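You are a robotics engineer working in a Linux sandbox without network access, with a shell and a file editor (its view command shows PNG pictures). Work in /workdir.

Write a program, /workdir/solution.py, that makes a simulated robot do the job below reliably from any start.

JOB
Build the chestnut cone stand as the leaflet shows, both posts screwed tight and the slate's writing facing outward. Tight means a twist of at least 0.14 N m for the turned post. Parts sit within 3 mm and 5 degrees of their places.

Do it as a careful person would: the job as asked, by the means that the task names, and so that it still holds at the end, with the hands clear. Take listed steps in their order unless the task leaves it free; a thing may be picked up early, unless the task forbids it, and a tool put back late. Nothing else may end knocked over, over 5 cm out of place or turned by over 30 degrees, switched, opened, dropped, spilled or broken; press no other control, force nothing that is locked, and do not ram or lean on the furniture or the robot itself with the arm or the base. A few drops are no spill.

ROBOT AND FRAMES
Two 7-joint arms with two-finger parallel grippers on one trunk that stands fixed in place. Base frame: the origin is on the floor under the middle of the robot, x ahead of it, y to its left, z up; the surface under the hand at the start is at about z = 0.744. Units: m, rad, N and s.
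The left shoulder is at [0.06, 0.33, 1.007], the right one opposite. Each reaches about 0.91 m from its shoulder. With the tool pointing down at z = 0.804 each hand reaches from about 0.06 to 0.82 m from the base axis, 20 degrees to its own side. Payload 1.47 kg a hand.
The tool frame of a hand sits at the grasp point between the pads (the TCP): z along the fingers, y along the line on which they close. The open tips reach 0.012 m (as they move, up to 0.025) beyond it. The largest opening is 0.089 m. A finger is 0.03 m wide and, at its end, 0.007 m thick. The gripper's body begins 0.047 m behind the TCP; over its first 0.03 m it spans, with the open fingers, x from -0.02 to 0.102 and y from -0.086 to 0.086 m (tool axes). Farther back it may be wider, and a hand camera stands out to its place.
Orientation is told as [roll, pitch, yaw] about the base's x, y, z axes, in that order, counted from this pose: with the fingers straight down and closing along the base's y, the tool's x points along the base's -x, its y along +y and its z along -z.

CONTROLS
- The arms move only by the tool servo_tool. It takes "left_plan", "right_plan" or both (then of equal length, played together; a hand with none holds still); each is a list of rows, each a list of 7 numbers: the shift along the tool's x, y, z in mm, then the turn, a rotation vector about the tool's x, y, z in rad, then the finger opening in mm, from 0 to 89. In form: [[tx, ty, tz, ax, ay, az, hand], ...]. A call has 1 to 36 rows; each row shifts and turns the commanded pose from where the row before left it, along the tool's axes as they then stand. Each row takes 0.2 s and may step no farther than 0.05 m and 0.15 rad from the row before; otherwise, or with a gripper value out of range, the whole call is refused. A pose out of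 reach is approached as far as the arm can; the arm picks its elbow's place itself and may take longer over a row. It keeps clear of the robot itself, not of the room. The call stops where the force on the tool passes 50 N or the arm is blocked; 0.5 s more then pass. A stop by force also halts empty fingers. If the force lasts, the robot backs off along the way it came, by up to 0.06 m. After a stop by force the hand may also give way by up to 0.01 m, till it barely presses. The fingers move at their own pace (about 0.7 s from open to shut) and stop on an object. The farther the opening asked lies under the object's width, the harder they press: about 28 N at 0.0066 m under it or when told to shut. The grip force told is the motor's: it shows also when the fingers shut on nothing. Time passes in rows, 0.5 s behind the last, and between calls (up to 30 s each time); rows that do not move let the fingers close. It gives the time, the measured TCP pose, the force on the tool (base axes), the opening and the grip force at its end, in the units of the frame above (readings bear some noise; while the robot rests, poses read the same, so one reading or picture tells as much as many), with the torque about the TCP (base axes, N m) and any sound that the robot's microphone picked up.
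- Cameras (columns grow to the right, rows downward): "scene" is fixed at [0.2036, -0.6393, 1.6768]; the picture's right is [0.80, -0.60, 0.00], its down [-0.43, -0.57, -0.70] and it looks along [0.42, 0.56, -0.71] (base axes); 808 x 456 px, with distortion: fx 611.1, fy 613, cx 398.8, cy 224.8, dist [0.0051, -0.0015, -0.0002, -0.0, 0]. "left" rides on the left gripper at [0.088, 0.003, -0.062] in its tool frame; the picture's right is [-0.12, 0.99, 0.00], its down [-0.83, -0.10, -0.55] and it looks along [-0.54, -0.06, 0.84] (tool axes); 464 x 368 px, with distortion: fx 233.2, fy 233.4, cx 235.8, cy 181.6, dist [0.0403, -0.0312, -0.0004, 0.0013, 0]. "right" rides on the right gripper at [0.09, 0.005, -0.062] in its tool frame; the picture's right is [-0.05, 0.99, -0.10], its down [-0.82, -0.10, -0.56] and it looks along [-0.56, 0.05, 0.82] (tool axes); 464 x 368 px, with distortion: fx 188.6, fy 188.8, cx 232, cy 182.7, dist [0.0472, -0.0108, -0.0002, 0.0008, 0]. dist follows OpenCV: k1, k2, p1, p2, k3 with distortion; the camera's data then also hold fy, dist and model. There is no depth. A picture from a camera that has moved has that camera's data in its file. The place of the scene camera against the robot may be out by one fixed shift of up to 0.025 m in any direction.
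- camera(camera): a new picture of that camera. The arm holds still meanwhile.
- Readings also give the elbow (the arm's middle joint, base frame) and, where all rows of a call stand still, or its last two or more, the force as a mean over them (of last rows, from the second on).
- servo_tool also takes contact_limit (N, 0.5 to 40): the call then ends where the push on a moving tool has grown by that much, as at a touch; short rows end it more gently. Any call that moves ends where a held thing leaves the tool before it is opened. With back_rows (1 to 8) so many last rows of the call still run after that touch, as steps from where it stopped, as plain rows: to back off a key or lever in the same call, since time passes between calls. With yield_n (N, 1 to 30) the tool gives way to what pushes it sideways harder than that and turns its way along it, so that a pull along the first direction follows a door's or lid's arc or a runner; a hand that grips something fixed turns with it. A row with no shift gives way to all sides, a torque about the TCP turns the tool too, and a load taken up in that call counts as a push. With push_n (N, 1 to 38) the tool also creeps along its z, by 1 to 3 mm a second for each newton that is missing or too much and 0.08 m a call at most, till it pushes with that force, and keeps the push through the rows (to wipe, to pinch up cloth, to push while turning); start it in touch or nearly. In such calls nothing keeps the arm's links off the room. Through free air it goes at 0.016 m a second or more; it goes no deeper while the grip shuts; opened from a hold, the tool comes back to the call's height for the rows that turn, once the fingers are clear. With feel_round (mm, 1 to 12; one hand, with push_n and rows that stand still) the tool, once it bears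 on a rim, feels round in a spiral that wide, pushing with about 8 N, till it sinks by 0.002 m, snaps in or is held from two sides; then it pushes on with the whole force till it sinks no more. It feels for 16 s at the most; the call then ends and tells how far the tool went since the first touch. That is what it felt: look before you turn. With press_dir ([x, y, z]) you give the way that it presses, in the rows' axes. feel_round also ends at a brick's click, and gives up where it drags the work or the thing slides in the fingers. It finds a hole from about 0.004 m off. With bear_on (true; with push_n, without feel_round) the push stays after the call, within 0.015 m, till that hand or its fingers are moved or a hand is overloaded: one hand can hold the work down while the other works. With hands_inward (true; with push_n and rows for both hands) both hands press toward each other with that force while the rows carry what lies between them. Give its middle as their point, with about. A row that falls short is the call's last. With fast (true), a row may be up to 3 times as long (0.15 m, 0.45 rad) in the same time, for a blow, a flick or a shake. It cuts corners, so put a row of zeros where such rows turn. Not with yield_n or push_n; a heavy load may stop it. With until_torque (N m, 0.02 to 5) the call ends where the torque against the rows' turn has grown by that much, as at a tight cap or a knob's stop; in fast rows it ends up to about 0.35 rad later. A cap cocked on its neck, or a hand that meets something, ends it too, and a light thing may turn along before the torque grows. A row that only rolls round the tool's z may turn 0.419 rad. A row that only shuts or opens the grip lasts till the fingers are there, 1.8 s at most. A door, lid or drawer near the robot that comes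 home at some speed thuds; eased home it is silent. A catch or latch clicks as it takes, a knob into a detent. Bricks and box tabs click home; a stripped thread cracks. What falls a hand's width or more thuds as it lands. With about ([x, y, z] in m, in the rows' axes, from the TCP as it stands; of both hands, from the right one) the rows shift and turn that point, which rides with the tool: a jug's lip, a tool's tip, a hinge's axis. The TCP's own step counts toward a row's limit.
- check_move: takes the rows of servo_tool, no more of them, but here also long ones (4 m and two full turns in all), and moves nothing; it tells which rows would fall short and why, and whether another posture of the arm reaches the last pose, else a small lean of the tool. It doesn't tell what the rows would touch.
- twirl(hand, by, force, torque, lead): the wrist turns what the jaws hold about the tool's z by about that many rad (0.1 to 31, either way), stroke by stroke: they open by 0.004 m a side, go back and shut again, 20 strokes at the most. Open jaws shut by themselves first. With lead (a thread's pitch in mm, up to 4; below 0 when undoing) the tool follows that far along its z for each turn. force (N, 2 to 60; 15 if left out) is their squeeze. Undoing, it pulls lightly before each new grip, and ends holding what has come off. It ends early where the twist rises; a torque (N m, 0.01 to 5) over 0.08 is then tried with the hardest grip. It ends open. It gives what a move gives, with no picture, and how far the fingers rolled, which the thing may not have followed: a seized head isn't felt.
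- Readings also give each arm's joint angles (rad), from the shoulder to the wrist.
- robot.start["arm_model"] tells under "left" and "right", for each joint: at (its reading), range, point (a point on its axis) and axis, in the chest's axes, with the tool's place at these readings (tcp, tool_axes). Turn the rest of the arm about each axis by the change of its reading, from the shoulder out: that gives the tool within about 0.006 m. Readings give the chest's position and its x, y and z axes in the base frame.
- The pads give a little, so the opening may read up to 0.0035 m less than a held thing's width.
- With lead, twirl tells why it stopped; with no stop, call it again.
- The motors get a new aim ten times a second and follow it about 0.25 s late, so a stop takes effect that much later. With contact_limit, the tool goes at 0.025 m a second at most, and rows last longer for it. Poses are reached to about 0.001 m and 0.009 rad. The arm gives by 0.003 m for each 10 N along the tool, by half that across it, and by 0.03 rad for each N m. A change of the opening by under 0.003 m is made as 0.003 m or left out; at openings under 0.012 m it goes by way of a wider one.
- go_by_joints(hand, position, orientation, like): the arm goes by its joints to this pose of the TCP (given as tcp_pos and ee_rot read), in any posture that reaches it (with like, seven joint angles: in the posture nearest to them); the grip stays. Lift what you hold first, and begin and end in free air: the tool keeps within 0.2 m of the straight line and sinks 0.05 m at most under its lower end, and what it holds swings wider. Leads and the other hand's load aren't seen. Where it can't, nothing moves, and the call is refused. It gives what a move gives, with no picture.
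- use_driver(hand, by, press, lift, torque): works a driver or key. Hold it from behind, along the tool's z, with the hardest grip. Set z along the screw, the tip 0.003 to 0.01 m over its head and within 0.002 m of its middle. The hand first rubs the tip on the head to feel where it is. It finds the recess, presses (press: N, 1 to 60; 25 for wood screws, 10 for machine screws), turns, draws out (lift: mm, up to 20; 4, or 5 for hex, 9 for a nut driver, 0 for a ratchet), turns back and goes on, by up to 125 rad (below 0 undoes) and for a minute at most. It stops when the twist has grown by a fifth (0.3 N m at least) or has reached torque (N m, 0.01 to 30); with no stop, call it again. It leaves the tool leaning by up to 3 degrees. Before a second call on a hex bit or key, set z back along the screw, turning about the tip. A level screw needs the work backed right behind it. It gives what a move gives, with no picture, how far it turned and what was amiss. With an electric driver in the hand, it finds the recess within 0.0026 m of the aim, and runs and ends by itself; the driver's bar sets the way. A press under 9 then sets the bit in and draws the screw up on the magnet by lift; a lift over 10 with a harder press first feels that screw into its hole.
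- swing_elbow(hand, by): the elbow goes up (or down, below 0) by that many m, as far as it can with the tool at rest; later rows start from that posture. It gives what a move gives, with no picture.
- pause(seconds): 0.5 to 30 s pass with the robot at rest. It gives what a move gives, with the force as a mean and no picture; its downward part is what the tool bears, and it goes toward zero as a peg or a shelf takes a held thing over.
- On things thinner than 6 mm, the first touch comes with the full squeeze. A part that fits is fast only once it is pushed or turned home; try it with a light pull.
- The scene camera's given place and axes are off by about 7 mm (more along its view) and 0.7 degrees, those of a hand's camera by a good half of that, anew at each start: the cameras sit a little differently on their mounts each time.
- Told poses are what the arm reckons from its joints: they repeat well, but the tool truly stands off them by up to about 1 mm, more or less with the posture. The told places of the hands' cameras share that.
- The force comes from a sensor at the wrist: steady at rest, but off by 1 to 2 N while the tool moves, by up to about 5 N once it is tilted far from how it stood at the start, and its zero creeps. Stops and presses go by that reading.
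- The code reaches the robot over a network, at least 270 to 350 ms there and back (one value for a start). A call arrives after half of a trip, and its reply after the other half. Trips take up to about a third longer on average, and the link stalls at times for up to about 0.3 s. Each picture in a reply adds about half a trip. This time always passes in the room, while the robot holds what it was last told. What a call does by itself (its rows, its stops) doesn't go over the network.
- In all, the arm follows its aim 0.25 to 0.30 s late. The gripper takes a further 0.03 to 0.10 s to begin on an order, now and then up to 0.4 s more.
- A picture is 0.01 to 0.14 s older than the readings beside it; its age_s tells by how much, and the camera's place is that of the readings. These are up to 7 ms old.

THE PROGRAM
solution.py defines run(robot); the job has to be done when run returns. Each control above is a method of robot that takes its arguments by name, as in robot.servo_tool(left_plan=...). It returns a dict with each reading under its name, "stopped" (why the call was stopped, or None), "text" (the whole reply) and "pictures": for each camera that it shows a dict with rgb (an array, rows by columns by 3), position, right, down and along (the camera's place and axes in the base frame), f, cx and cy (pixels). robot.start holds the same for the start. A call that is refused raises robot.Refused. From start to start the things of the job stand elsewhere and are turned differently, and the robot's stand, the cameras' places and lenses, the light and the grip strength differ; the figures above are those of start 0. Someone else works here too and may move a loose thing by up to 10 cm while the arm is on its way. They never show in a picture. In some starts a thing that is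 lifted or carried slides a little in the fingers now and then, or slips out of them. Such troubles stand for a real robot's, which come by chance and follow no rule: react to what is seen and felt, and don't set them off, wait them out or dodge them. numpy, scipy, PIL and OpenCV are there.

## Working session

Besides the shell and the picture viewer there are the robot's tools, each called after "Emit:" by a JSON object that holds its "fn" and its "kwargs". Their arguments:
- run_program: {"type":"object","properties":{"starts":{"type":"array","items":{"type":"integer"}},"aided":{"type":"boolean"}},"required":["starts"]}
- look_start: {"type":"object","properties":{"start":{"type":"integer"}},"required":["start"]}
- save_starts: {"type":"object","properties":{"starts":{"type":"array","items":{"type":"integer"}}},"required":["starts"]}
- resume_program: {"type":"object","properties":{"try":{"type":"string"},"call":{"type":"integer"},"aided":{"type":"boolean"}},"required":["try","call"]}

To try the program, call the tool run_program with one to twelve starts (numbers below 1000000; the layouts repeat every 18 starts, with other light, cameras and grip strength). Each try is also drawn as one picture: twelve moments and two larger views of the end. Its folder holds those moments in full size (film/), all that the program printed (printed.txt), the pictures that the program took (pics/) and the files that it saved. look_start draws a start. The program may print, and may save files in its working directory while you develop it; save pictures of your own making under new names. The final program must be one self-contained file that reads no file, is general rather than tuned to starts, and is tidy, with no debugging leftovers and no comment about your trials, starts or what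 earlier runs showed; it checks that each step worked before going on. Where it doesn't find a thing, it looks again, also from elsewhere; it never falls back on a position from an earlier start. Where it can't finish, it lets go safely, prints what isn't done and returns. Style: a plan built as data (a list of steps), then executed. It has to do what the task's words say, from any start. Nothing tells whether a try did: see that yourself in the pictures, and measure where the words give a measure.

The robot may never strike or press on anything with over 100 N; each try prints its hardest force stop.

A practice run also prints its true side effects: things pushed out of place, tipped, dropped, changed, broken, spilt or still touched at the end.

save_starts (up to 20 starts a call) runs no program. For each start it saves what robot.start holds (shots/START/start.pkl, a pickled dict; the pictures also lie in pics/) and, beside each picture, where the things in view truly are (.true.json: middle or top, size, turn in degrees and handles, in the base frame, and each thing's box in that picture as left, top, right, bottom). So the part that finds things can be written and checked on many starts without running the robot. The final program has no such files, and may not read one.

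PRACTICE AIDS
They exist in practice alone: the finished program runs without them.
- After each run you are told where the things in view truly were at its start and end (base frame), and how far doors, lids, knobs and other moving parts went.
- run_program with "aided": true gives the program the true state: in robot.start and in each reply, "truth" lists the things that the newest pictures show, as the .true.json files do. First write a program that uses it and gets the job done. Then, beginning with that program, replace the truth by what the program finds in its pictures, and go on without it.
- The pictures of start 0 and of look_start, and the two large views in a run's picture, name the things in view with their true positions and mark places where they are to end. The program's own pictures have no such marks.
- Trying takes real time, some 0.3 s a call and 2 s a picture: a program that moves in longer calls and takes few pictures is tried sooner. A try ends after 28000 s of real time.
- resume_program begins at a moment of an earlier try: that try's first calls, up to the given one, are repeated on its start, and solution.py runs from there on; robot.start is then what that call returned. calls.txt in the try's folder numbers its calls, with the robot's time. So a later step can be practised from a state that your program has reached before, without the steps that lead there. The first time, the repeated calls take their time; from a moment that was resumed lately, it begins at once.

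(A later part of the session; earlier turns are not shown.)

```bash
cd /workdir; wc -l src/*.py; cat src/f_handling.py
```

```text
   205 src/a_geometry.py
   265 src/b_things.py
   273 src/c_vision.py
   298 src/d_arm.py
   246 src/e_scene.py
   387 src/f_handling.py
   472 src/g_steps.py
  2146 total


# ---------------------------------------------------------------- grasps

# pose: of the tool, in the thing's frame; opening: on the way in and out; width: in the grip; out: how it is lifted
Grasp = namedtuple('Grasp', 'cost pose opening width out')
# pose: where the thing is let go; rise: the way from there to where it comes in from
Target = namedtuple('Target', 'cost pose rise')
Transfer = namedtuple('Transfer', 'cost arm thing grasp joints')

LIFT = 60.0
HOVER = shift(z=-75)  # from a grasp back to where the hand looks at the thing once more


def pinch(site, floor, opening, width, depths):
    """The tool pose that grips at a site (z along the fingers), as deep as the floor allows; None if too shallow."""
    corners = place(site, grid([-FINGER_HALF_WIDTH, FINGER_HALF_WIDTH], [-1, 1], [0]) * [1, (opening + width) / 4 + 5, 1])
    depth = min((corners[:, Z].min() - floor) / max(-site[Z, Z], 1e-3), depths[1])
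    return site @ shift(z=depth - tip_length(width)) if depth >= depths[0] else None


def beside_axis(thing, height):
    """A frame on a round thing's axis: x along the axis, z as far upward as it can be."""
    axis = thing.pose[:3, Z]
    across = unit(np.cross(UP + [1e-3, 0, 0], axis))
    return frame(np.c_[axis, across, np.cross(axis, across)], thing.point(0, 0, height))


def sites(origin, pitches, leans=(0,)):
    """Grip sites (pitch, lean, pose) from above a frame, with the fingers closing along its y."""
    return [(pitch, lean, origin @ turn(X, radians(lean)) @ turn(Y, radians(pitch)) @ turn(Z, flip) @ DOWN)
            for pitch, lean, flip in product(pitches, leans, (0, pi))]


def as_grasps(thing, rows, out=LIFT * UP):
    return [Grasp(cost, inv(thing.pose) @ tool, opening, width, out)
            for cost, tool, opening, width in rows if tool is not None]


def post_side_grasps(post):
    width, rows = 24 * post.scale, []
    floor = post.centre[Z] - width / 2 + 1.5
    for height, room in product((52, 66), (22, 9)):
        for pitch, lean, site in sites(beside_axis(post, height), range(-50, 51, 10), (0, -12, 12)):
            cost = abs(pitch - 35) / 40 + abs(lean) / 8 + (height > 60) * 0.2 + (room < 20) * 0.5
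            least = 4 - FINGER_HALF_WIDTH * np.tan(radians(abs(pitch))) * 0.7
            rows.append((cost, pinch(site, floor, width + room, width, (least, 18)), width + room, width))
    return as_grasps(post, rows)


def post_top_grasps(post):
    width = 24 * post.scale
    grip = post.pose @ shift(z=85 * post.scale - 14)
    return as_grasps(post, [(0, grip @ turn(Z, yaw) @ DOWN, width + 26, width) for yaw in circle(12)])


def cone_grasps(cone):
    rows, lying = [], cone.pose[Z, Z] < 0.7
    leans = (0, -10, 10, -20, 20, -28, 28, -35, 35) if lying else range(-180, 180, 20)
    for height in (140, 130, 116, 100):
        for pitch, lean, site in sites(beside_axis(cone, height), (-45, -30, -20, -10, 0, 10, 20, 35, 55), leans):
            width = 2 * cone.radius(height + FINGER_HALF_WIDTH / np.cos(radians(pitch)) / cone.scale) * cone.scale
            cost = (140 - height) / 40 + abs(pitch - 15) / 40 + lying * abs(lean) / 20
            opening = width + (7 if lying and abs(lean) > 25 else 10)
            rows.append((cost, pinch(site, cone.pose[Z, 3] - 1, opening, width, (4, 16)), opening, width))
    return as_grasps(cone, rows, LIFT * UP if lying else 130 * cone.scale * cone.pose[:3, Z])


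def rail_web_grasps(rail):
    """The fingertips' lower corners in two of the big holes: enough to slide the rail, though not to carry it."""
    rows, dip = [], 12 * rail.scale - 2.5
    for x, pitch in product((-40, 40), radians(range(-44, 45, 8))):
        steep, flat = dip * np.tan(abs(pitch)), dip / np.tan(abs(pitch))
        chord = min(steep + flat, 2 * FINGER_HALF_WIDTH / np.cos(pitch))
        width = 80 * rail.scale - np.sqrt((45.4 * rail.scale) ** 2 - chord ** 2)
        corner = frame(rail.pose[:3, :3], rail.point(x, 0, 12)) @ turn(Z, pi / 2) @ shift(z=-dip)
        tip = corner @ shift(np.sign(pitch) * (chord / 2 - steep)) @ turn(Y, pitch) @ shift(-np.sign(pitch) * FINGER_HALF_WIDTH)
        rows += [(4 * abs(pitch), tip @ shift(z=tip_length(width)) @ turn(Z, flip) @ DOWN, width + 16, width) for flip in (0, pi)]
    return as_grasps(rail, rows, 0 * UP)


def rail_grasps(rail, places=range(-60, 61, 20)):
    """Grips across the rail's width."""
    rows, width = [], 58 * rail.scale
    for x in places:
        floor = rail.point(x, 0, 0)[Z] + 1.5
        for pitch, _, site in sites(frame(rail.pose[:3, :3], rail.point(x, 0, 12)), range(-32, 33, 8)):
            rows.append((abs(pitch) / 25 + abs(x) / 35, pinch(site, floor, width, width, (-4, 12)), width + 16, width))
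    return as_grasps(rail, rows)


def rail_sliding_grasps(rail):
    return rail_web_grasps(rail) + rail_grasps(rail, (-145, -120, -95, 95, 120, 145))


def slate_grasps(slate):
    """Grips over the upper edge. Far from the shoulder the slate is drawn out of its holder leaning."""
    grasps, width = [], 7 * slate.scale
    for x, lean in product((0, -40, 40), (0, -6, 6, -12, 12, -18, 18, -24, 24)):
        leaning = turn(X, radians(lean))
        for pitch, _, site in sites(shift(x * slate.scale, 0, 60 * slate.scale), (0, -15, 15, -30, 30)):
            tool = pinch(site, 60 * slate.scale - 26 - abs(pitch) / 8, width, width, (0, 30))
            cost = abs(pitch) / 30 + abs(lean) / 6 + 0.2 * (x == 0)
            grasps.append(Grasp(cost, leaning @ tool, 30 + 1.7 * abs(lean), width, LIFT * (slate.pose @ leaning)[:3, Z]))
    return grasps


def slate_edge_grasps(slate):
    """Grips across a slate that lies flat, near one of its ends."""
    rows, width = [], 60 * slate.scale
    axes = slate.pose[:3, :3] @ spin(X, -np.sign(slate.pose[Z, Y]) * pi / 2)
    for x in (-42, 42):
        middle = slate.point(x, 0, 30)
        for pitch, _, site in sites(frame(axes, middle), range(-24, 25, 8)):
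            rows.append((abs(pitch) / 10, pinch(site, middle[Z] - 2.5, width, width, (-5, 3)), width + 16, width))
    return as_grasps(slate, rows)


def hold_of(thing, grasp):
    """The thing's pose in the tool frame once it is gripped; a slate takes on the lean of the fingers."""
    if isinstance(thing, Slate) and grasp.width < 20:
        out = grasp.out @ thing.pose[:3, :3]
        return inv(grasp.pose) @ turn(X, np.arctan2(-out[Y], out[Z]))
    return inv(grasp.pose)


# ---------------------------------------------------------------- planning a transfer

def cheapest(options, price, limit=150, enough=8):
    """The best result of price(*option), whose first item is a cost that is never under the option's own."""
    results = []
    for option in islice(sorted((o for o in options if o[0] < np.inf), key=lambda o: o[0]), limit):
        if len(results) == enough or any(option[0] > result[0] - 0.1 for result in results):
            break
        if result := price(*option):
            results.append(result)
    return min(results, key=lambda result: result[0], default=None)


def crowding(arm, thing, pose, tools, opening):
    """A cost for how near the hand comes at these tool poses to other things; endless if it would touch one."""
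    balls = hand_balls(opening)
    centres, radii = place(tools, balls[:, :3]), balls[:, 3]
    own = thing.distance(place(thing.pose @ inv(pose), centres)) - radii
    room = gap(arm.scene.besides(thing), centres, radii).min()
    if min(room, own.min(), gap([arm.scene.room], centres, radii).min()) < 1:
        return np.inf
    return max(10 - room, 0) ** 2 / 40


def plan_placing(arm, thing, hold, opening, start, targets):
    """The best target with its cost, the poses that carry a thing to above it and the postures from there on."""
    def price(cost, target, joints):
        tool = target.pose @ inv(hold)
        above = shift(*target.rise) @ tool
        inward = np.concatenate([line(above, tool, 10), line(tool, tool @ BACK, 10)])
        cost += crowding(arm, thing, target.pose, inward[-7:], opening)
        balls = hand_balls(opening)
        if cost == np.inf or gap(obstacles, place(inward, balls[:, :3]), balls[:, 3]).min() < 1:
            return None
        path = arm.servo_path(joints, line(tool, above, 30))
        if path is None or arm.clearance(joints, balls, obstacles) < 1:
            return None
        carriage = arm.carriage(start, path[-1], arm.tool_balls(opening, (thing, hold)), obstacles, inward[::2])
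        return carriage and (cost + max(awkwardness(carriage[1]).max() - awkwardness(joints), 0), target, *carriage)
    obstacles, options = arm.scene.besides(thing), []
    for target in targets:
        effort, joints = arm.posture(target.pose @ inv(hold), start)
        options.append((target.cost + effort, target, joints))
    return cheapest(options, price)


def plan_picking(arm, thing, grasp, joints):
    """The extra cost of a grasp and the postures before it and after lifting, or None if it cannot be made."""
    tool = thing.pose @ grasp.pose
    cost = crowding(arm, thing, thing.pose, line(tool @ HOVER, tool, 8), grasp.opening)
    if cost == np.inf or arm.clearance(joints, hand_balls(grasp.opening), arm.obstacles()) < 1:
        return None
    paths = [arm.servo_path(joints, line(tool, end, 40)) for end in (tool @ HOVER, shift(*grasp.out) @ tool)]
    return None if any(path is None for path in paths) else (cost, paths[0][-1], paths[1][-1])


def reachable(arms, things, grasps_of):
    """Options (cost, arm, thing, grasp, posture) for all the grasps that an arm can reach."""
    options = []
    for thing in things:
        for grasp, arm in product(grasps_of(thing), arms):
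            effort, joints = arm.posture(thing.pose @ grasp.pose, arm.joints)
            if joints is not None:
                options.append((grasp.cost + effort, arm, thing, grasp, joints))
    return options


def plan_transfer(arms, things, grasps_of, targets):
    """The best way to take one of the things so that it can be put at one of the targets, or None."""
    def price(cost, arm, thing, grasp, joints):
        picking = plan_picking(arm, thing, grasp, joints)
        placing = picking and plan_placing(
            arm, thing, hold_of(thing, grasp), release_opening(thing, grasp.width), picking[2], targets)
        return placing and Transfer(cost + picking[0] + max(placing[0] - 1, 0), arm, thing, grasp, picking[1])
    return cheapest(reachable(arms, things, grasps_of), price, 400)


def release_opening(thing, width):
    return width + {Post: 20, Rail: 12, Cone: 8, Slate: 6}[type(thing)]


# ---------------------------------------------------------------- taking and putting

def grasp_firmly(arm, thing, width):
    """Shuts the fingers on a thing; on a soft one step by step, until they press with about 10 N."""
    if thing.soft:
        arm.grip(width + 1)
        while arm.squeeze < 7.5 and arm.opening > width - 16:
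            arm.grip(arm.opening - (max((10 - arm.squeeze) / 2.2, 3) if arm.squeeze > 1 else 3.5))
    else:
        arm.grip(width - 16)
    if arm.squeeze < 4 or arm.width < 2 or not -12 < arm.width - width < 5:
        raise Setback(f'the fingers did not close on the {thing.name}')


def reach_for(scene, plan):
    """Puts the open fingers round a thing as plan() says, after a last look from close by; gives the transfer."""
    for _ in range(3):
        transfer = plan()
        if not transfer:
            return None
        _, arm, thing, grasp, joints = transfer
        arm.other.park()
        arm.grip(min(arm.opening, grasp.opening))
        arm.go(joints)
        arm.grip(grasp.opening)
        if scene.confirm(thing, [arm.look()]) < 5:
            break
    tool = thing.pose @ grasp.pose
    arm.move(tool @ shift(z=-55))
    if arm.touch(tool, force=5, step=4) and apart(arm.pose, tool)[0] > 4:
        raise Setback(f'the fingers met something on their way to the {thing.name}')
    return transfer


def take(scene, plan):
    """Takes a thing as plan() says; gives the arm that holds it, or None if there is no plan."""
    if not (transfer := reach_for(scene, plan)):
        return None
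    _, arm, thing, grasp, _ = transfer
    tool = thing.pose @ grasp.pose
    grasp_firmly(arm, thing, grasp.width)
    drift = (inv(tool) @ arm.pose)[:3, 3] * [1, 0, 1]
    arm.held, arm.hold = thing, shift(*-drift) @ hold_of(thing, grasp)
    thing.pose = source = arm.pose @ arm.hold
    if arm.other.held:
        arm.way_back, source = [], shift(z=scene.room.table - source[Z, 3]) @ source
        let_go(arm.other)
    arm.source = Target(0, source, grasp.out)
    arm.move(shift(*grasp.out) @ tool, step=8)
    return arm


def check_hold(scene, arm, views):
    """Sees how the thing lies in the fingers now: it may have slid, most likely downward, or swung between the pads.

    Tells whether it was seen, as far as it is in view.
    """
    thing, tool = arm.held, arm.pose
    thing.pose = known = tool @ arm.hold
    share, count = agreement(thing, views, scene.things)
    pads = tool @ turn(Y, np.arctan2(tool[Z, X], tool[Z, Z]))  # between the pads, with z upward
    slips = grid(range(-28, 29, 4), [0], range(-30, 21, 2), [0], 0.1 * np.sinh(np.linspace(-2, 2, 13)), [0])
    doubt = np.sqrt(abs(slips)) @ [3, 0, 0.5, 0, 22, 0] + 0.1 * np.maximum(slips[:, Z], 0)
    for swing in (0, 0.55, -0.55, 1.1, -1.1) if count > 10 else ():
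        swung = turn(Y, swing) @ inv(pads) @ known
        thing.pose, poses = pads @ swung, pads @ nudge(slips) @ swung
        best = np.argmax(support(thing, poses, views) - doubt * (0.2 if swing else 1))
        thing.pose = poses[best]
        spread = thing.play_in_hand + np.array([2, 0, 1, 0, 0.03, 0]) * (2 if swing else slips[best] != 0)
        after, _ = fit(thing, views, scene.things, spread, pads, (5, 3, 2))
        if after > max(share - 0.03, 0.45):
            arm.hold, share = inv(tool) @ thing.pose, after
        if share > 0.35:
            break
    thing.pose = tool @ arm.hold
    return share > 0.25 or count < 25


def bring(arm, targets):
    """Carries the held thing slowly to above the best of the targets, and gives that target."""
    arm.other.park()
    placing = plan_placing(arm, arm.held, arm.hold, release_opening(arm.held, arm.width), arm.joints, targets)
    if not placing:
        raise Setback(f'there is no way to bring the {arm.held.name} to its place')
    _, target, poses, onward = placing
    poses, onward = arm.low_road(slowly([arm.aim, *poses]), onward)
    arm.sweep(poses)
    arm.held.pose, arm.claim = arm.pose @ arm.hold, onward[::-3]
    return target


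def present(scene, arm, targets):
    """Brings the held thing to above one of the targets, anew if it has swung in the fingers on the way.

    Gives that target, the arms that watch, and their pictures if these show the thing.
    """
    for _ in range(3):
        hold, target = arm.hold, bring(arm, targets)
        sides = [arm.pose[:3, Y], -arm.pose[:3, Y]] + [arm.pose[:3, Z]] * isinstance(arm.held, Cone)
        watcher = scene.face(arm.held, sides, 0.95, lower=0.7 * target.rise[Z])
        lookers = [arm, watcher] if watcher else [arm]
        views = [looker.look() for looker in lookers]
        seen = check_hold(scene, arm, views)
        if apart(hold, arm.hold)[1] < 0.15:
            break
    return target, lookers, views if seen else []


def is_down(arm, home, way, play):
    off = (arm.pose - home)[:3, 3]
    hand_rests = gap(arm.obstacles(), *arm.body(arm.joints, hand_balls(arm.width))) < 1.5
    return off[Z] < (30 if hand_rests and arm.held.soft else play) and norm(np.cross(off, way)) < max(play + 2, 3.5)


def descend(arm, home, way, play, back_off):
    """Backs off upward, lines the tool up on its way to the home pose, and goes down that way until it touches."""
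    raised = shift(z=back_off) @ arm.aim
    above = shift(*(raised - home)[Z, 3] * way) @ home
    arm.sweep(np.concatenate([line(arm.aim, raised, 4), line(raised, above, 5, 0.05)]))
    arm.touch(shift(*-(play + 2.5) * way) @ home, arm.held.press, step=3 if back_off else 4)
    return is_down(arm, home, way, play)


def set_in(scene, arm, targets, play, feel=False):
    """Lowers the held thing into its place on the stand; gives the arms that see it there.

    Where it is held up too early, it looks and aims anew, and then tries a little to either side.
    """
    target, lookers, views = present(scene, arm, targets)
    if not views:
        raise Setback(f'the {arm.held.name} is not seen where the fingers should hold it')
    on_foot, way = inv(scene.foot.pose) @ target.pose, unit(target.rise)
    for attempt, aside in enumerate((0, 0, 1.6, -1.6, 0)):
        if attempt:
            views = [looker.look() for looker in lookers]
            check_hold(scene, arm, views)
        scene.confirm(scene.foot, views)
        home, slack = scene.foot.pose @ shift(aside) @ on_foot @ inv(arm.hold), play * (1 + attempt // 4)
        if is_down(arm, home, way, slack) or descend(arm, home, way, slack, 7 * bool(attempt)) or feel and arm.feel_in():
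            return lookers
    arm.move(shift(*target.rise) @ home, step=8)
    raise Setback(f'the {arm.held.name} does not go down into its place')


def let_go(arm):
    thing = arm.held
    thing.pose, arm.held = arm.pose @ arm.hold, None
    arm.grip(release_opening(thing, arm.width + 2))
    arm.withdraw()
    return thing


def put_down(scene, arm, targets):
    """Leaves the held thing at one of the targets."""
    target = present(scene, arm, targets)[0]
    for back_off in (0, 7, 7):
        if descend(arm, target.pose @ inv(arm.hold), unit(target.rise), 12, back_off):
            break
    thing = let_go(arm)
    thing.pose = shift(z=(target.pose - thing.pose)[Z, 3]) @ thing.pose


def table_targets(thing, rest, spots, wish):
    """Three of the spots near a wish as targets in a rest pose; a lying thing best has its lower end away from the robot."""
    chosen = []
    for spot in sorted(spots, key=lambda spot: norm(spot[:2] - wish)):
        if len(chosen) < 3 and all(norm(spot - other) > 70 for other in chosen):
            chosen.append(spot)
    return [Target(0.2 * rank + (1 + np.cos(yaw)) * rest[X, Z], shift(*spot) @ turn(Z, yaw) @ thing.sized(rest), 45 * UP)
            for rank, spot in enumerate(chosen) for yaw in circle(12)]


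def fetch_nearer(scene, kind, grasps_of):
    """Lays a thing that cannot be brought to its place in one go where it can be gripped better."""
    for thing in sorted(scene.loose(kind), key=lambda thing: -thing.centre[X]):
        targets = table_targets(thing, kind.rests[0], scene.free_spots(110, thing), (540, 0))
        arm = take(scene, lambda: plan_transfer(scene.arms, [thing], grasps_of, targets))
        if arm:
            return put_down(scene, arm, targets)
    raise Setback(f'no {kind.name} can be gripped' if scene.loose(kind) else f'no {kind.name} was found')
```

```bash
cd /workdir; cat src/g_steps.py
```

```text
# ---------------------------------------------------------------- the steps

TIGHT = 0.2  # N m
FINGER_ROOM = 7.0  # between the shut fingers and a side that they are to push
FINGER_THICKNESS = 11.0
THREAD = 5.0  # how far a post sinks while it is screwed in


def stretch(arm, pose):
    return norm(pose[:2, 3] - arm.shoulder[:2])


def least_stretch(scene, pose):
    return min(stretch(arm, pose) for arm in scene.arms)


def by_reach(scene, kind):
    """The free seats for a kind of part, in the order of their distance from the nearer shoulder."""
    return sorted(scene.free_seats(kind), key=lambda seat: least_stretch(scene, scene.seat_pose(seat)))


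def at_a_seat(scene, kind, within):
    """A part that stands at a free seat but does not count as fitted, and that seat."""
    pairs = ((thing, seat) for thing, seat in product(scene.loose(kind), scene.free_seats(kind))
             if apart(thing.pose, scene.seat_pose(seat))[0] < within and thing.pose[Z, Z] > 0.95)
    return next(pairs, (None, None))


def next_parts(scene, kind):
    """The loose parts of a kind; those that lie in the way on the foot come first."""
    if not scene.loose(kind):
        raise Setback(f'no {kind.name} was found')
    return [thing for thing in scene.loose(kind) if scene.foot.distance(thing.centre) < 25] or scene.loose(kind)


def is_seated(scene, thing, seat, views):
    """Measures a part against its seat, and counts it as fitted if it is there."""
    fit(scene.foot, views, scene.things, spread=(3, 3, 0, 0, 0, 0.03))
    thing.pose = goal = scene.seat_pose(seat)
    middle = thing.centre
    share, _ = fit(thing, views, scene.things, (1.5, 1.5, 3, 0.03, 0.03, 0 if isinstance(thing, (Post, Cone)) else 0.03))
    if share > 0.5 and norm(thing.centre - middle) < 3.5 and apart(goal, thing.pose)[1] < thing.slant:
        thing.base, thing.seat = scene.foot, seat
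    return thing.base is scene.foot


def both_sides(scene, thing):
    return [scene.inspect(thing, way * scene.foot.pose[:3, Y], 0.8) for way in (1, -1)]


def check_seated(scene, thing, seat, lookers=()):
    """Checks a part in its seat from where the hands are and, in doubt, from both sides of the stand."""
    if lookers and is_seated(scene, thing, seat, [arm.look() for arm in lookers]):
        return
    clear_hands(scene)
    if not is_seated(scene, thing, seat, both_sides(scene, thing)):
        raise Setback(f'the {thing.name} does not sit in its place')


def stand_post(scene, stud):
    """Stands a post on its brass end, where the hand that is to screw it in can take it from above."""
    arm = min(scene.arms, key=lambda arm: stretch(arm, scene.seat_pose(stud)))
    for _ in range(4):
        standing = [post for post in scene.loose(Post) if post.pose[Z, Z] > 0.9]
        if standing:
            return standing[0]
        wish = (560, 0.7 * scene.seat_pose(stud)[Y, 3] + 0.3 * arm.shoulder[Y])
        spots = [spot for spot in scene.free_spots(60, None) if stretch(arm, shift(*spot)) < 660]
        targets = table_targets(scene.foot, np.eye(4), spots, wish)
        taker = take(scene, lambda: plan_transfer(scene.arms, next_parts(scene, Post), post_side_grasps, targets))
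        if taker:
            put_down(scene, taker, targets)
        else:
            fetch_nearer(scene, Post, post_side_grasps)
    raise Setback('no post could be stood up')


def reach_post(scene, post):
    """Puts the open fingers round a post that stands on its stud, and gives that arm."""
    def price(cost, arm, thing, grasp, joints):
        picking = plan_picking(arm, thing, grasp, joints)
        return picking and Transfer(cost + picking[0], arm, thing, grasp, picking[1])
    if not (transfer := reach_for(scene, lambda: cheapest(reachable(scene.arms, [post], post_top_grasps), price))):
        raise Setback('no hand gets at the post')
    return transfer.arm


def screw_down(arm):
    """Turns the post between the fingers until it is tight, and draws the hand up off it."""
    for _ in range(3):
        stopped = arm.command('twirl', hand=arm.name, by=25.0, force=15.0, lead=1.0, torque=TIGHT) or ''
        arm.opening = arm.width
        if stopped:
            break
    arm.grip(50)
    arm.move(shift(z=75) @ arm.aim)
    if 'twist' not in stopped:
        raise Setback('the post did not come tight')


def fit_post(scene):
    post, stud = at_a_seat(scene, Post, 9)
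    if post:
        arm = reach_post(scene, post)
    else:
        stud = by_reach(scene, Post)[0]
        post = stand_post(scene, stud)
        start = scene.seat_pose(stud @ shift(z=THREAD))
        targets = [Target(0, start @ turn(Z, yaw), 40 * UP) for yaw in circle(12)]
        if not (arm := take(scene, lambda: plan_transfer(scene.arms, [post], post_top_grasps, targets))):
            raise Setback('no hand can bring the post to its stud')
        set_in(scene, arm, targets, play=1.5, feel=True)
        arm.other.park()
        post.pose, arm.held = start, None
    screw_down(arm)
    check_seated(scene, post, stud, [arm])


def slides_freely(scene, thing, poses, length, width):
    """Whether a flat thing can be slid through these poses without meeting another one or leaving the table."""
    along, across = np.linspace(-length / 2, length / 2, 23), np.linspace(-width / 2, width / 2, 7)
    rims = place(poses, thing.scale * np.vstack([grid(along, across[::6], [10]), grid(along[::22], across, [10])]))
    room = gap([other for other in scene.things if thing not in (other, other.base)] + [scene.room], rims, 0)
    on_table = poses[-1, X, 3] > np.interp(poses[-1, Y, 3], TABLE_Y, scene.room.front) + 100
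    return on_table and (room >= np.minimum(room[0] - 1 + np.arange(len(room)), 6)).all()


def plan_push(scene):
    """How to push the foot by one of its sides until a hand can work above each free stud; None if it is to stay."""
    def strain(pose):
        return max([686] + [least_stretch(scene, pose @ foot.sized(stud)) for stud in scene.free_seats(Post)])

    def price(cost, side, way):
        if not slides_freely(scene, foot, line(foot.pose, way @ foot.pose, 5), 340, 115):
            return None
        for (_, _, site), arm in product(sites(side, (0, -12, 12), (0, -8, -16, -22)), scene.arms):
            tool = pinch(site, scene.room.table + 14 * foot.scale, 0, 0, (-30, 30))
            joints = arm.posture(tool, arm.joints)[1]
            poses = np.concatenate([line(tool, way @ tool, 3), line(way @ tool, way @ tool @ BACK, 10)])
            if joints is not None and crowding(arm, foot, foot.pose, line(tool @ BACK, tool, 8), 0) < np.inf:
                before, after = arm.servo_path(joints, line(tool, tool @ BACK, 20)), arm.servo_path(joints, poses)
                if before is not None and after is not None:
                    if arm.clearance(after, hand_balls(0), arm.obstacles(foot)).min() > 1:
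                        return cost, arm, before[-1], tool, way
        return None
    foot, options = scene.foot, []
    if strain(foot.pose) < 698:
        return None
    for (yaw, half), length in product(zip(circle(4), (57.5, 170) * 2), range(5, 130, 5)):
        side = foot.pose @ turn(Z, yaw) @ shift(0, -half * foot.scale - FINGER_ROOM - FINGER_THICKNESS, 24 * foot.scale)
        gain = strain(foot.pose) - strain(shift(*length * side[:3, Y]) @ foot.pose) - length / 15
        if gain > 3:
            options.append((-gain, side, shift(*(length + FINGER_ROOM) * side[:3, Y])))
    return cheapest(options, price)


def push_foot(scene):
    if not (push := plan_push(scene)):
        return
    _, arm, joints, tool, way = push
    arm.other.park()
    arm.go(joints)
    arm.grip(0)
    if scene.confirm(scene.foot, [arm.look()]) > 4 or arm.touch(tool, force=5) and apart(arm.pose, tool)[0] > 4:
        raise Setback('the fingers did not get behind the foot')
    arm.touch(way @ tool, force=25)
    slack = shift(*-FINGER_ROOM * unit(way[:3, 3]))
    scene.foot.pose = slack @ shift(*(arm.pose - tool)[:2, 3]) @ scene.foot.pose
    arm.move(slack @ arm.aim @ HOVER, step=10)
    arm.grip(OPEN)
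    refind(scene, scene.foot, arm)


def rail_targets(scene):
    return [Target(0, scene.seat_pose(Rail.seats[0]) @ turn(Z, yaw), 45 * UP) for yaw in (0, pi)]


def plan_slide(scene, rail):
    """A transfer and an end pose for sliding the rail over the table.

    It is the shortest slide after which the rail can be gripped firmly or, failing that, one that brings it nearer.
    """
    def can_be_taken(end):
        rail.pose = shift(10) @ end
        onward = plan_transfer(scene.arms, [rail], rail_grasps, rail_targets(scene))
        rail.pose = start
        return onward

    def slider(end):
        for (cost, arm, _, grasp, joints), picking in grips:
            tools = line(start, end, 10, 0.06) @ grasp.pose
            path = arm.servo_path(joints, np.concatenate([tools, line(tools[-1], tools[-1] @ BACK, 20)]))
            if path is not None and arm.clearance(path, hand_balls(grasp.opening), scene.besides(rail)).min() > 3:
                return Transfer(cost, arm, rail, grasp, picking[1])
        return None
    start, pivot = rail.pose, shift(*rail.centre)
    grips = sorted(reachable(scene.arms, [rail], rail_sliding_grasps), key=lambda option: option[0])
    grips = [(option, picking) for option in grips if (picking := plan_picking(*option[1:]))]
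    moves = grid(range(-240, 21, 15), range(-300, 301, 25), [0], [0], [0], radians(range(-45, 46, 9)))
    ends, length = pivot @ nudge(moves) @ inv(pivot) @ start, norm(moves * [1, 1, 0, 0, 0, 200], axis=1)
    reach = np.array([least_stretch(scene, end) for end in ends])
    for final, farthest, weight in ((True, 790, 2), (False, least_stretch(scene, start) - 20, 8)):
        order = np.argsort(length + weight * np.maximum(reach - 700, 0))
        for end in ends[order[reach[order] < farthest]]:
            if slides_freely(scene, rail, line(start, end, 10, 0.06), 330, 58) and (not final or can_be_taken(end)):
                if transfer := slider(end):
                    return transfer, end
    raise Setback('the rail cannot be brought into reach')


def refind(scene, thing, arm):
    """Sees where a thing has got to after this arm has slid it."""
    views = [arm.look(), scene.inspect(thing, (-1, 0, 0), 0.3)]
    if fit(thing, views, scene.things, reaches=(16, 12, 9, 6, 3, 2, 1.5))[0] < 0.6:
        raise Setback(f'the {thing.name} did not go where it was slid')


def slide_rail(scene, rail):
    transfer, end = plan_slide(scene, rail)
    arm, grasp = reach_for(scene, lambda: transfer).arm, transfer.grasp
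    arm.grip(grasp.width + 3)
    grasp_firmly(arm, rail, grasp.width)
    poses = line(rail.pose, end, 5, 0.03)
    arm.follow(shift(z=1) @ poses @ grasp.pose, contact_limit=15.0)
    rail.pose = poses[apart(arm.pose, poses @ grasp.pose)[0].argmin()]
    arm.grip(grasp.opening)
    arm.withdraw()
    refind(scene, rail, arm)


def sits_already(scene, kind):
    """Whether a part that does not count as fitted turns out to be in its seat."""
    thing, seat = at_a_seat(scene, kind, 8)
    with suppress(Setback):
        if thing:
            check_seated(scene, thing, seat)
    return thing and thing.base is scene.foot


def fit_rail(scene):
    def plan(most):
        transfer = plan_transfer(scene.arms, [rail], rail_grasps, rail_targets(scene))
        return transfer if transfer and transfer.grasp.cost < most else None
    if sits_already(scene, Rail):
        return
    rail = next_parts(scene, Rail)[0]
    for most in (1.6 if rail.pose[Z, 3] < scene.room.table + 3 else np.inf, np.inf, np.inf):
        if arm := take(scene, lambda: plan(most)):
            break
        slide_rail(scene, rail)
    else:
        raise Setback('the rail did not come into reach')
    lookers = set_in(scene, arm, rail_targets(scene), play=5)
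    check_seated(scene, let_go(arm), Rail.seats[0], lookers)


def fit_cone(scene):
    if sits_already(scene, Cone):
        return
    cone, cup = at_a_seat(scene, Cone, 35)
    cup = cup if cone else by_reach(scene, Cone)[-1]
    targets = [Target(drop / 12, scene.seat_pose(cup) @ shift(z=drop) @ turn(Z, yaw), (135 * scene.foot.scale - drop) * UP)
               for yaw, drop in product(circle(24), (0, 10, 20))]
    for _ in range(3):
        cones = [cone] if cone else next_parts(scene, Cone)
        if arm := take(scene, lambda: plan_transfer(scene.arms, cones, cone_grasps, targets)):
            break
        fetch_nearer(scene, Cone, cone_grasps)
    else:
        raise Setback('no cone can be brought to the rail')
    lookers = set_in(scene, arm, targets, play=2.5)
    check_seated(scene, let_go(arm), cup, lookers)


def writing_on(scene, slate, side):
    """Looks at a face of the slate: 0 if it is blank, 1 or -1 if the writing's top is toward z or -z, None if hidden.

    The writing is a white word above a yellow price.
    """
    view = scene.inspect(slate, side * slate.pose[:3, Y], 0.8)
    scene.confirm(slate, [view])
    points = grid(np.linspace(-50, 50, 51), [3.5 * side], np.linspace(15, 45, 16))
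    spots = place(slate.pose, points * slate.scale)
    sight = unit(view.eye - spots)
    seen = view.shows(spots) & ~meets(scene.besides(slate), spots, sight)
    if seen.mean() < 0.6 or np.mean(sight @ slate.pose[:3, Y]) * side < 0.3:
        return None
    pixels, heights = view.project(spots[seen])[0], points[seen, Z]
    light, yellow = sample(view.light, pixels), sample(view.warmth, pixels) > 0.2
    chalk = light > np.percentile(light, 20) + 0.08
    if np.mean(chalk & yellow) < 0.04:
        return 0
    return 1 if np.sum(chalk * np.where(yellow, -1, 1) * (heights - 30)) > 0 else -1


def read_slate(scene, slate):
    """Finds the writing, and turns the slate's frame so that the writing stands upright on its side of -y."""
    toward_robot = -1 if slate.pose[X, Y] > 0 else 1
    for side in (toward_robot, -toward_robot):
        top = writing_on(scene, slate, side)
        if top == 0 and slate.base:
            side, top = -side, 1
        if top:
            over = shift(z=60 * slate.scale) @ turn(Y, pi) if top < 0 else np.eye(4)
            slate.seat = slate.seat @ turn(Z, pi * (side > 0)) @ over
            return
    raise Setback('the writing on the slate could not be seen')


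def meeting_targets(scene, giver, slate, side):
    """The slate upright in the air between the arms, with this side of it toward the giver's own."""
    targets = []
    for x, y, height, yaw in grid((420, 500, 580), range(-180, 181, 90), (100, 170, 240), circle(12)):
        pose = shift(x, y, scene.room.table + height) @ turn(Z, yaw)
        if side * pose[Y, Y] * np.sign(giver.shoulder[Y]) > 0.7 and stretch(giver.other, pose) < 640:
            if gap(scene.besides(slate), pose[None, :3, 3], 0) > 80:
                targets.append(Target(height / 100 + (580 - x) / 300 + abs(y - slate.centre[Y]) / 400, pose, 5 * UP))
    return targets


def hold_slate_up(scene, slate):
    """One hand takes a slate that lies flat by its edges and holds it upright, for the other to take over."""
    wrist = slate_targets(scene)[-1].pose @ shift(z=310)
    for giver in (arm for arm in scene.arms if stretch(arm.other, wrist) <= max(least_stretch(scene, wrist), 670)):
        targets = meeting_targets(scene, giver, slate, slate.pose[Z, Y])
        if take(scene, lambda: plan_transfer([giver], [slate], slate_edge_grasps, targets)):
            bring(giver, targets)
            read_slate(scene, slate)
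            giver.hold = inv(giver.pose) @ slate.pose
            if slate.pose[Z, Z] < 0:
                bring(giver, meeting_targets(scene, giver, slate, -giver.hold[Z, Y]))
            giver.claim = []
            return True
    return False


def slate_targets(scene):
    """The slate with its lower edge in the slot's mouth, leaning outward so that the hand clears rail and cones."""
    poses = [(lean, scene.seat_pose(shift(0, -39.5, 19)) @ turn(X, radians(lean))) for lean in range(6, 25, 3)]
    return [Target(lean / 15 + (lean > 21), pose, 40 * pose[:3, Z]) for lean, pose in poses]


def right_slate(scene, arm):
    """Loosens the grip and draws the fingers up and inward, so that the slate comes upright and sinks into the slot."""
    slate, arm.held = arm.held, None
    arm.grip(13)
    tips = place(inv(arm.hold), [[0, 0, tip_length(13)]])[0]
    tops = scene.seat_pose(shift(0, -40, 74)) @ turn(X, radians(range(12, 27, 2))) @ shift(0, *-tips[1:]) @ inv(arm.hold)
    balls = hand_balls(13)
    top = tops[np.minimum(gap(arm.obstacles(slate), place(tops, balls[:, :3]), balls[:, 3]), 7).argmax()]
    inward = scene.foot.pose[:3, Y]
    arm.sweep(np.concatenate([line(arm.aim, top, 3), [shift(*sway * inward) @ top for sway in (2, 3, 3, 0, -2, -2, 0)]]))
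    arm.withdraw(step=5)
    slate.pose = scene.seat_pose(Slate.seats[0])


def check_writing(scene, slate):
    if writing_on(scene, slate, -1) in (0, -1):
        slate.pose = slate.pose @ turn(Z, pi)
        raise Setback('the writing does not face outward')


def fit_slate(scene):
    slate = next_parts(scene, Slate)[0]
    with suppress(Setback):
        if sits_already(scene, Slate):
            return check_writing(scene, slate)
    if abs(slate.pose[Z, Z]) > 0.7:
        read_slate(scene, slate)
    elif not hold_slate_up(scene, slate):
        return fetch_nearer(scene, Slate, slate_edge_grasps)
    arms = [arm for arm in scene.arms if not arm.held]
    if not (arm := take(scene, lambda: plan_transfer(arms, [slate], slate_grasps, slate_targets(scene)))):
        raise Setback('no hand can bring the slate to the slot')
    set_in(scene, arm, slate_targets(scene), play=1.2)
    right_slate(scene, arm)
    check_seated(scene, slate, Slate.seats[0])
    return check_writing(scene, slate)


def look_over(scene):
    """Checks from both sides that the parts which only rest in their seats are still there."""
    clear_hands(scene)
    views = both_sides(scene, scene.fitted(Rail)[0])
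    for thing in scene.fitted(Rail) + scene.fitted(Cone) + scene.fitted(Slate):
        share, count = agreement(thing, views, scene.things, 3)
        if count > 20 and share < 0.5:
            check_seated(scene, thing, thing.seat)
    scene.looked_over = True


def clear_hands(scene):
    with suppress(Setback):
        scene.arms[0].park()
    for arm in scene.arms[::-1]:
        arm.park()


# ---------------------------------------------------------------- the plan

def has(kind, count):
    return lambda scene: len(scene.fitted(kind)) >= count


Step = namedtuple('Step', 'name action done')

PLAN = [
    Step('find the parts', Scene.learn, lambda scene: scene.things),
    Step('bring the foot into reach', push_foot, lambda scene: scene.things and not plan_push(scene)),
    Step('screw in the first post', fit_post, has(Post, 1)),
    Step('screw in the second post', fit_post, has(Post, 2)),
    Step('lay the rail on the posts', fit_rail, has(Rail, 1)),
    Step('set in the first cone', fit_cone, has(Cone, 1)),
    Step('set in the second cone', fit_cone, has(Cone, 2)),
    Step('set in the third cone', fit_cone, has(Cone, 3)),
    Step('stand the slate in the slot, its writing outward', fit_slate, has(Slate, 1)),
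    Step('look the stand over', look_over, lambda scene: scene.looked_over),
    Step('take the hands clear', clear_hands, lambda scene: all(arm.parked for arm in scene.arms)),
]
ATTEMPTS = 6


def put_back(scene, arm):
    """Leaves the held thing where it was taken, else on a free spot, else on what is right under it."""
    thing = arm.held
    spare = table_targets(thing, thing.rests[0], scene.free_spots(110, thing), (540, 0))
    try:
        put_down(scene, arm, [arm.source._replace(cost=-3)] + spare)
    except Setback:
        if arm.held:
            arm.touch(shift(z=scene.room.table - arm.aim[Z, 3]) @ arm.aim)
            let_go(arm)


def free_hands(scene):
    """Puts down whatever is still held, and takes the hands up and away."""
    for arm in sorted(scene.arms, key=lambda arm: bool(arm.held)):
        if arm.held:
            put_back(scene, arm)
        if arm.clearance(arm.joints, arm.tool_balls(), scene.things) < 15:
            arm.grip(max(arm.opening, arm.width + 8))
            arm.withdraw()
    clear_hands(scene)


def carry_out(scene, step, look_first):
    """Tries a step, after a fresh look at the table if need be; tells whether it went through."""
    try:
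        if look_first:
            free_hands(scene)
            if scene.things:
                scene.relearn()
        step.action(scene)
    except Setback as setback:
        print(f'{step.name}: {setback}')
        return False
    return True


def run(robot):
    scene, attempts, went_well = Scene(robot), Counter(), True
    while open_steps := [step for step in PLAN if not step.done(scene)]:
        attempts[open_steps[0]] += 1
        if attempts[open_steps[0]] > ATTEMPTS:
            with suppress(Setback):
                free_hands(scene)
            print('Not done:', '; '.join(step.name for step in PLAN if not step.done(scene)))
            return
        went_well = carry_out(scene, open_steps[0], look_first=not went_well)
    print('The stand is built.')
```

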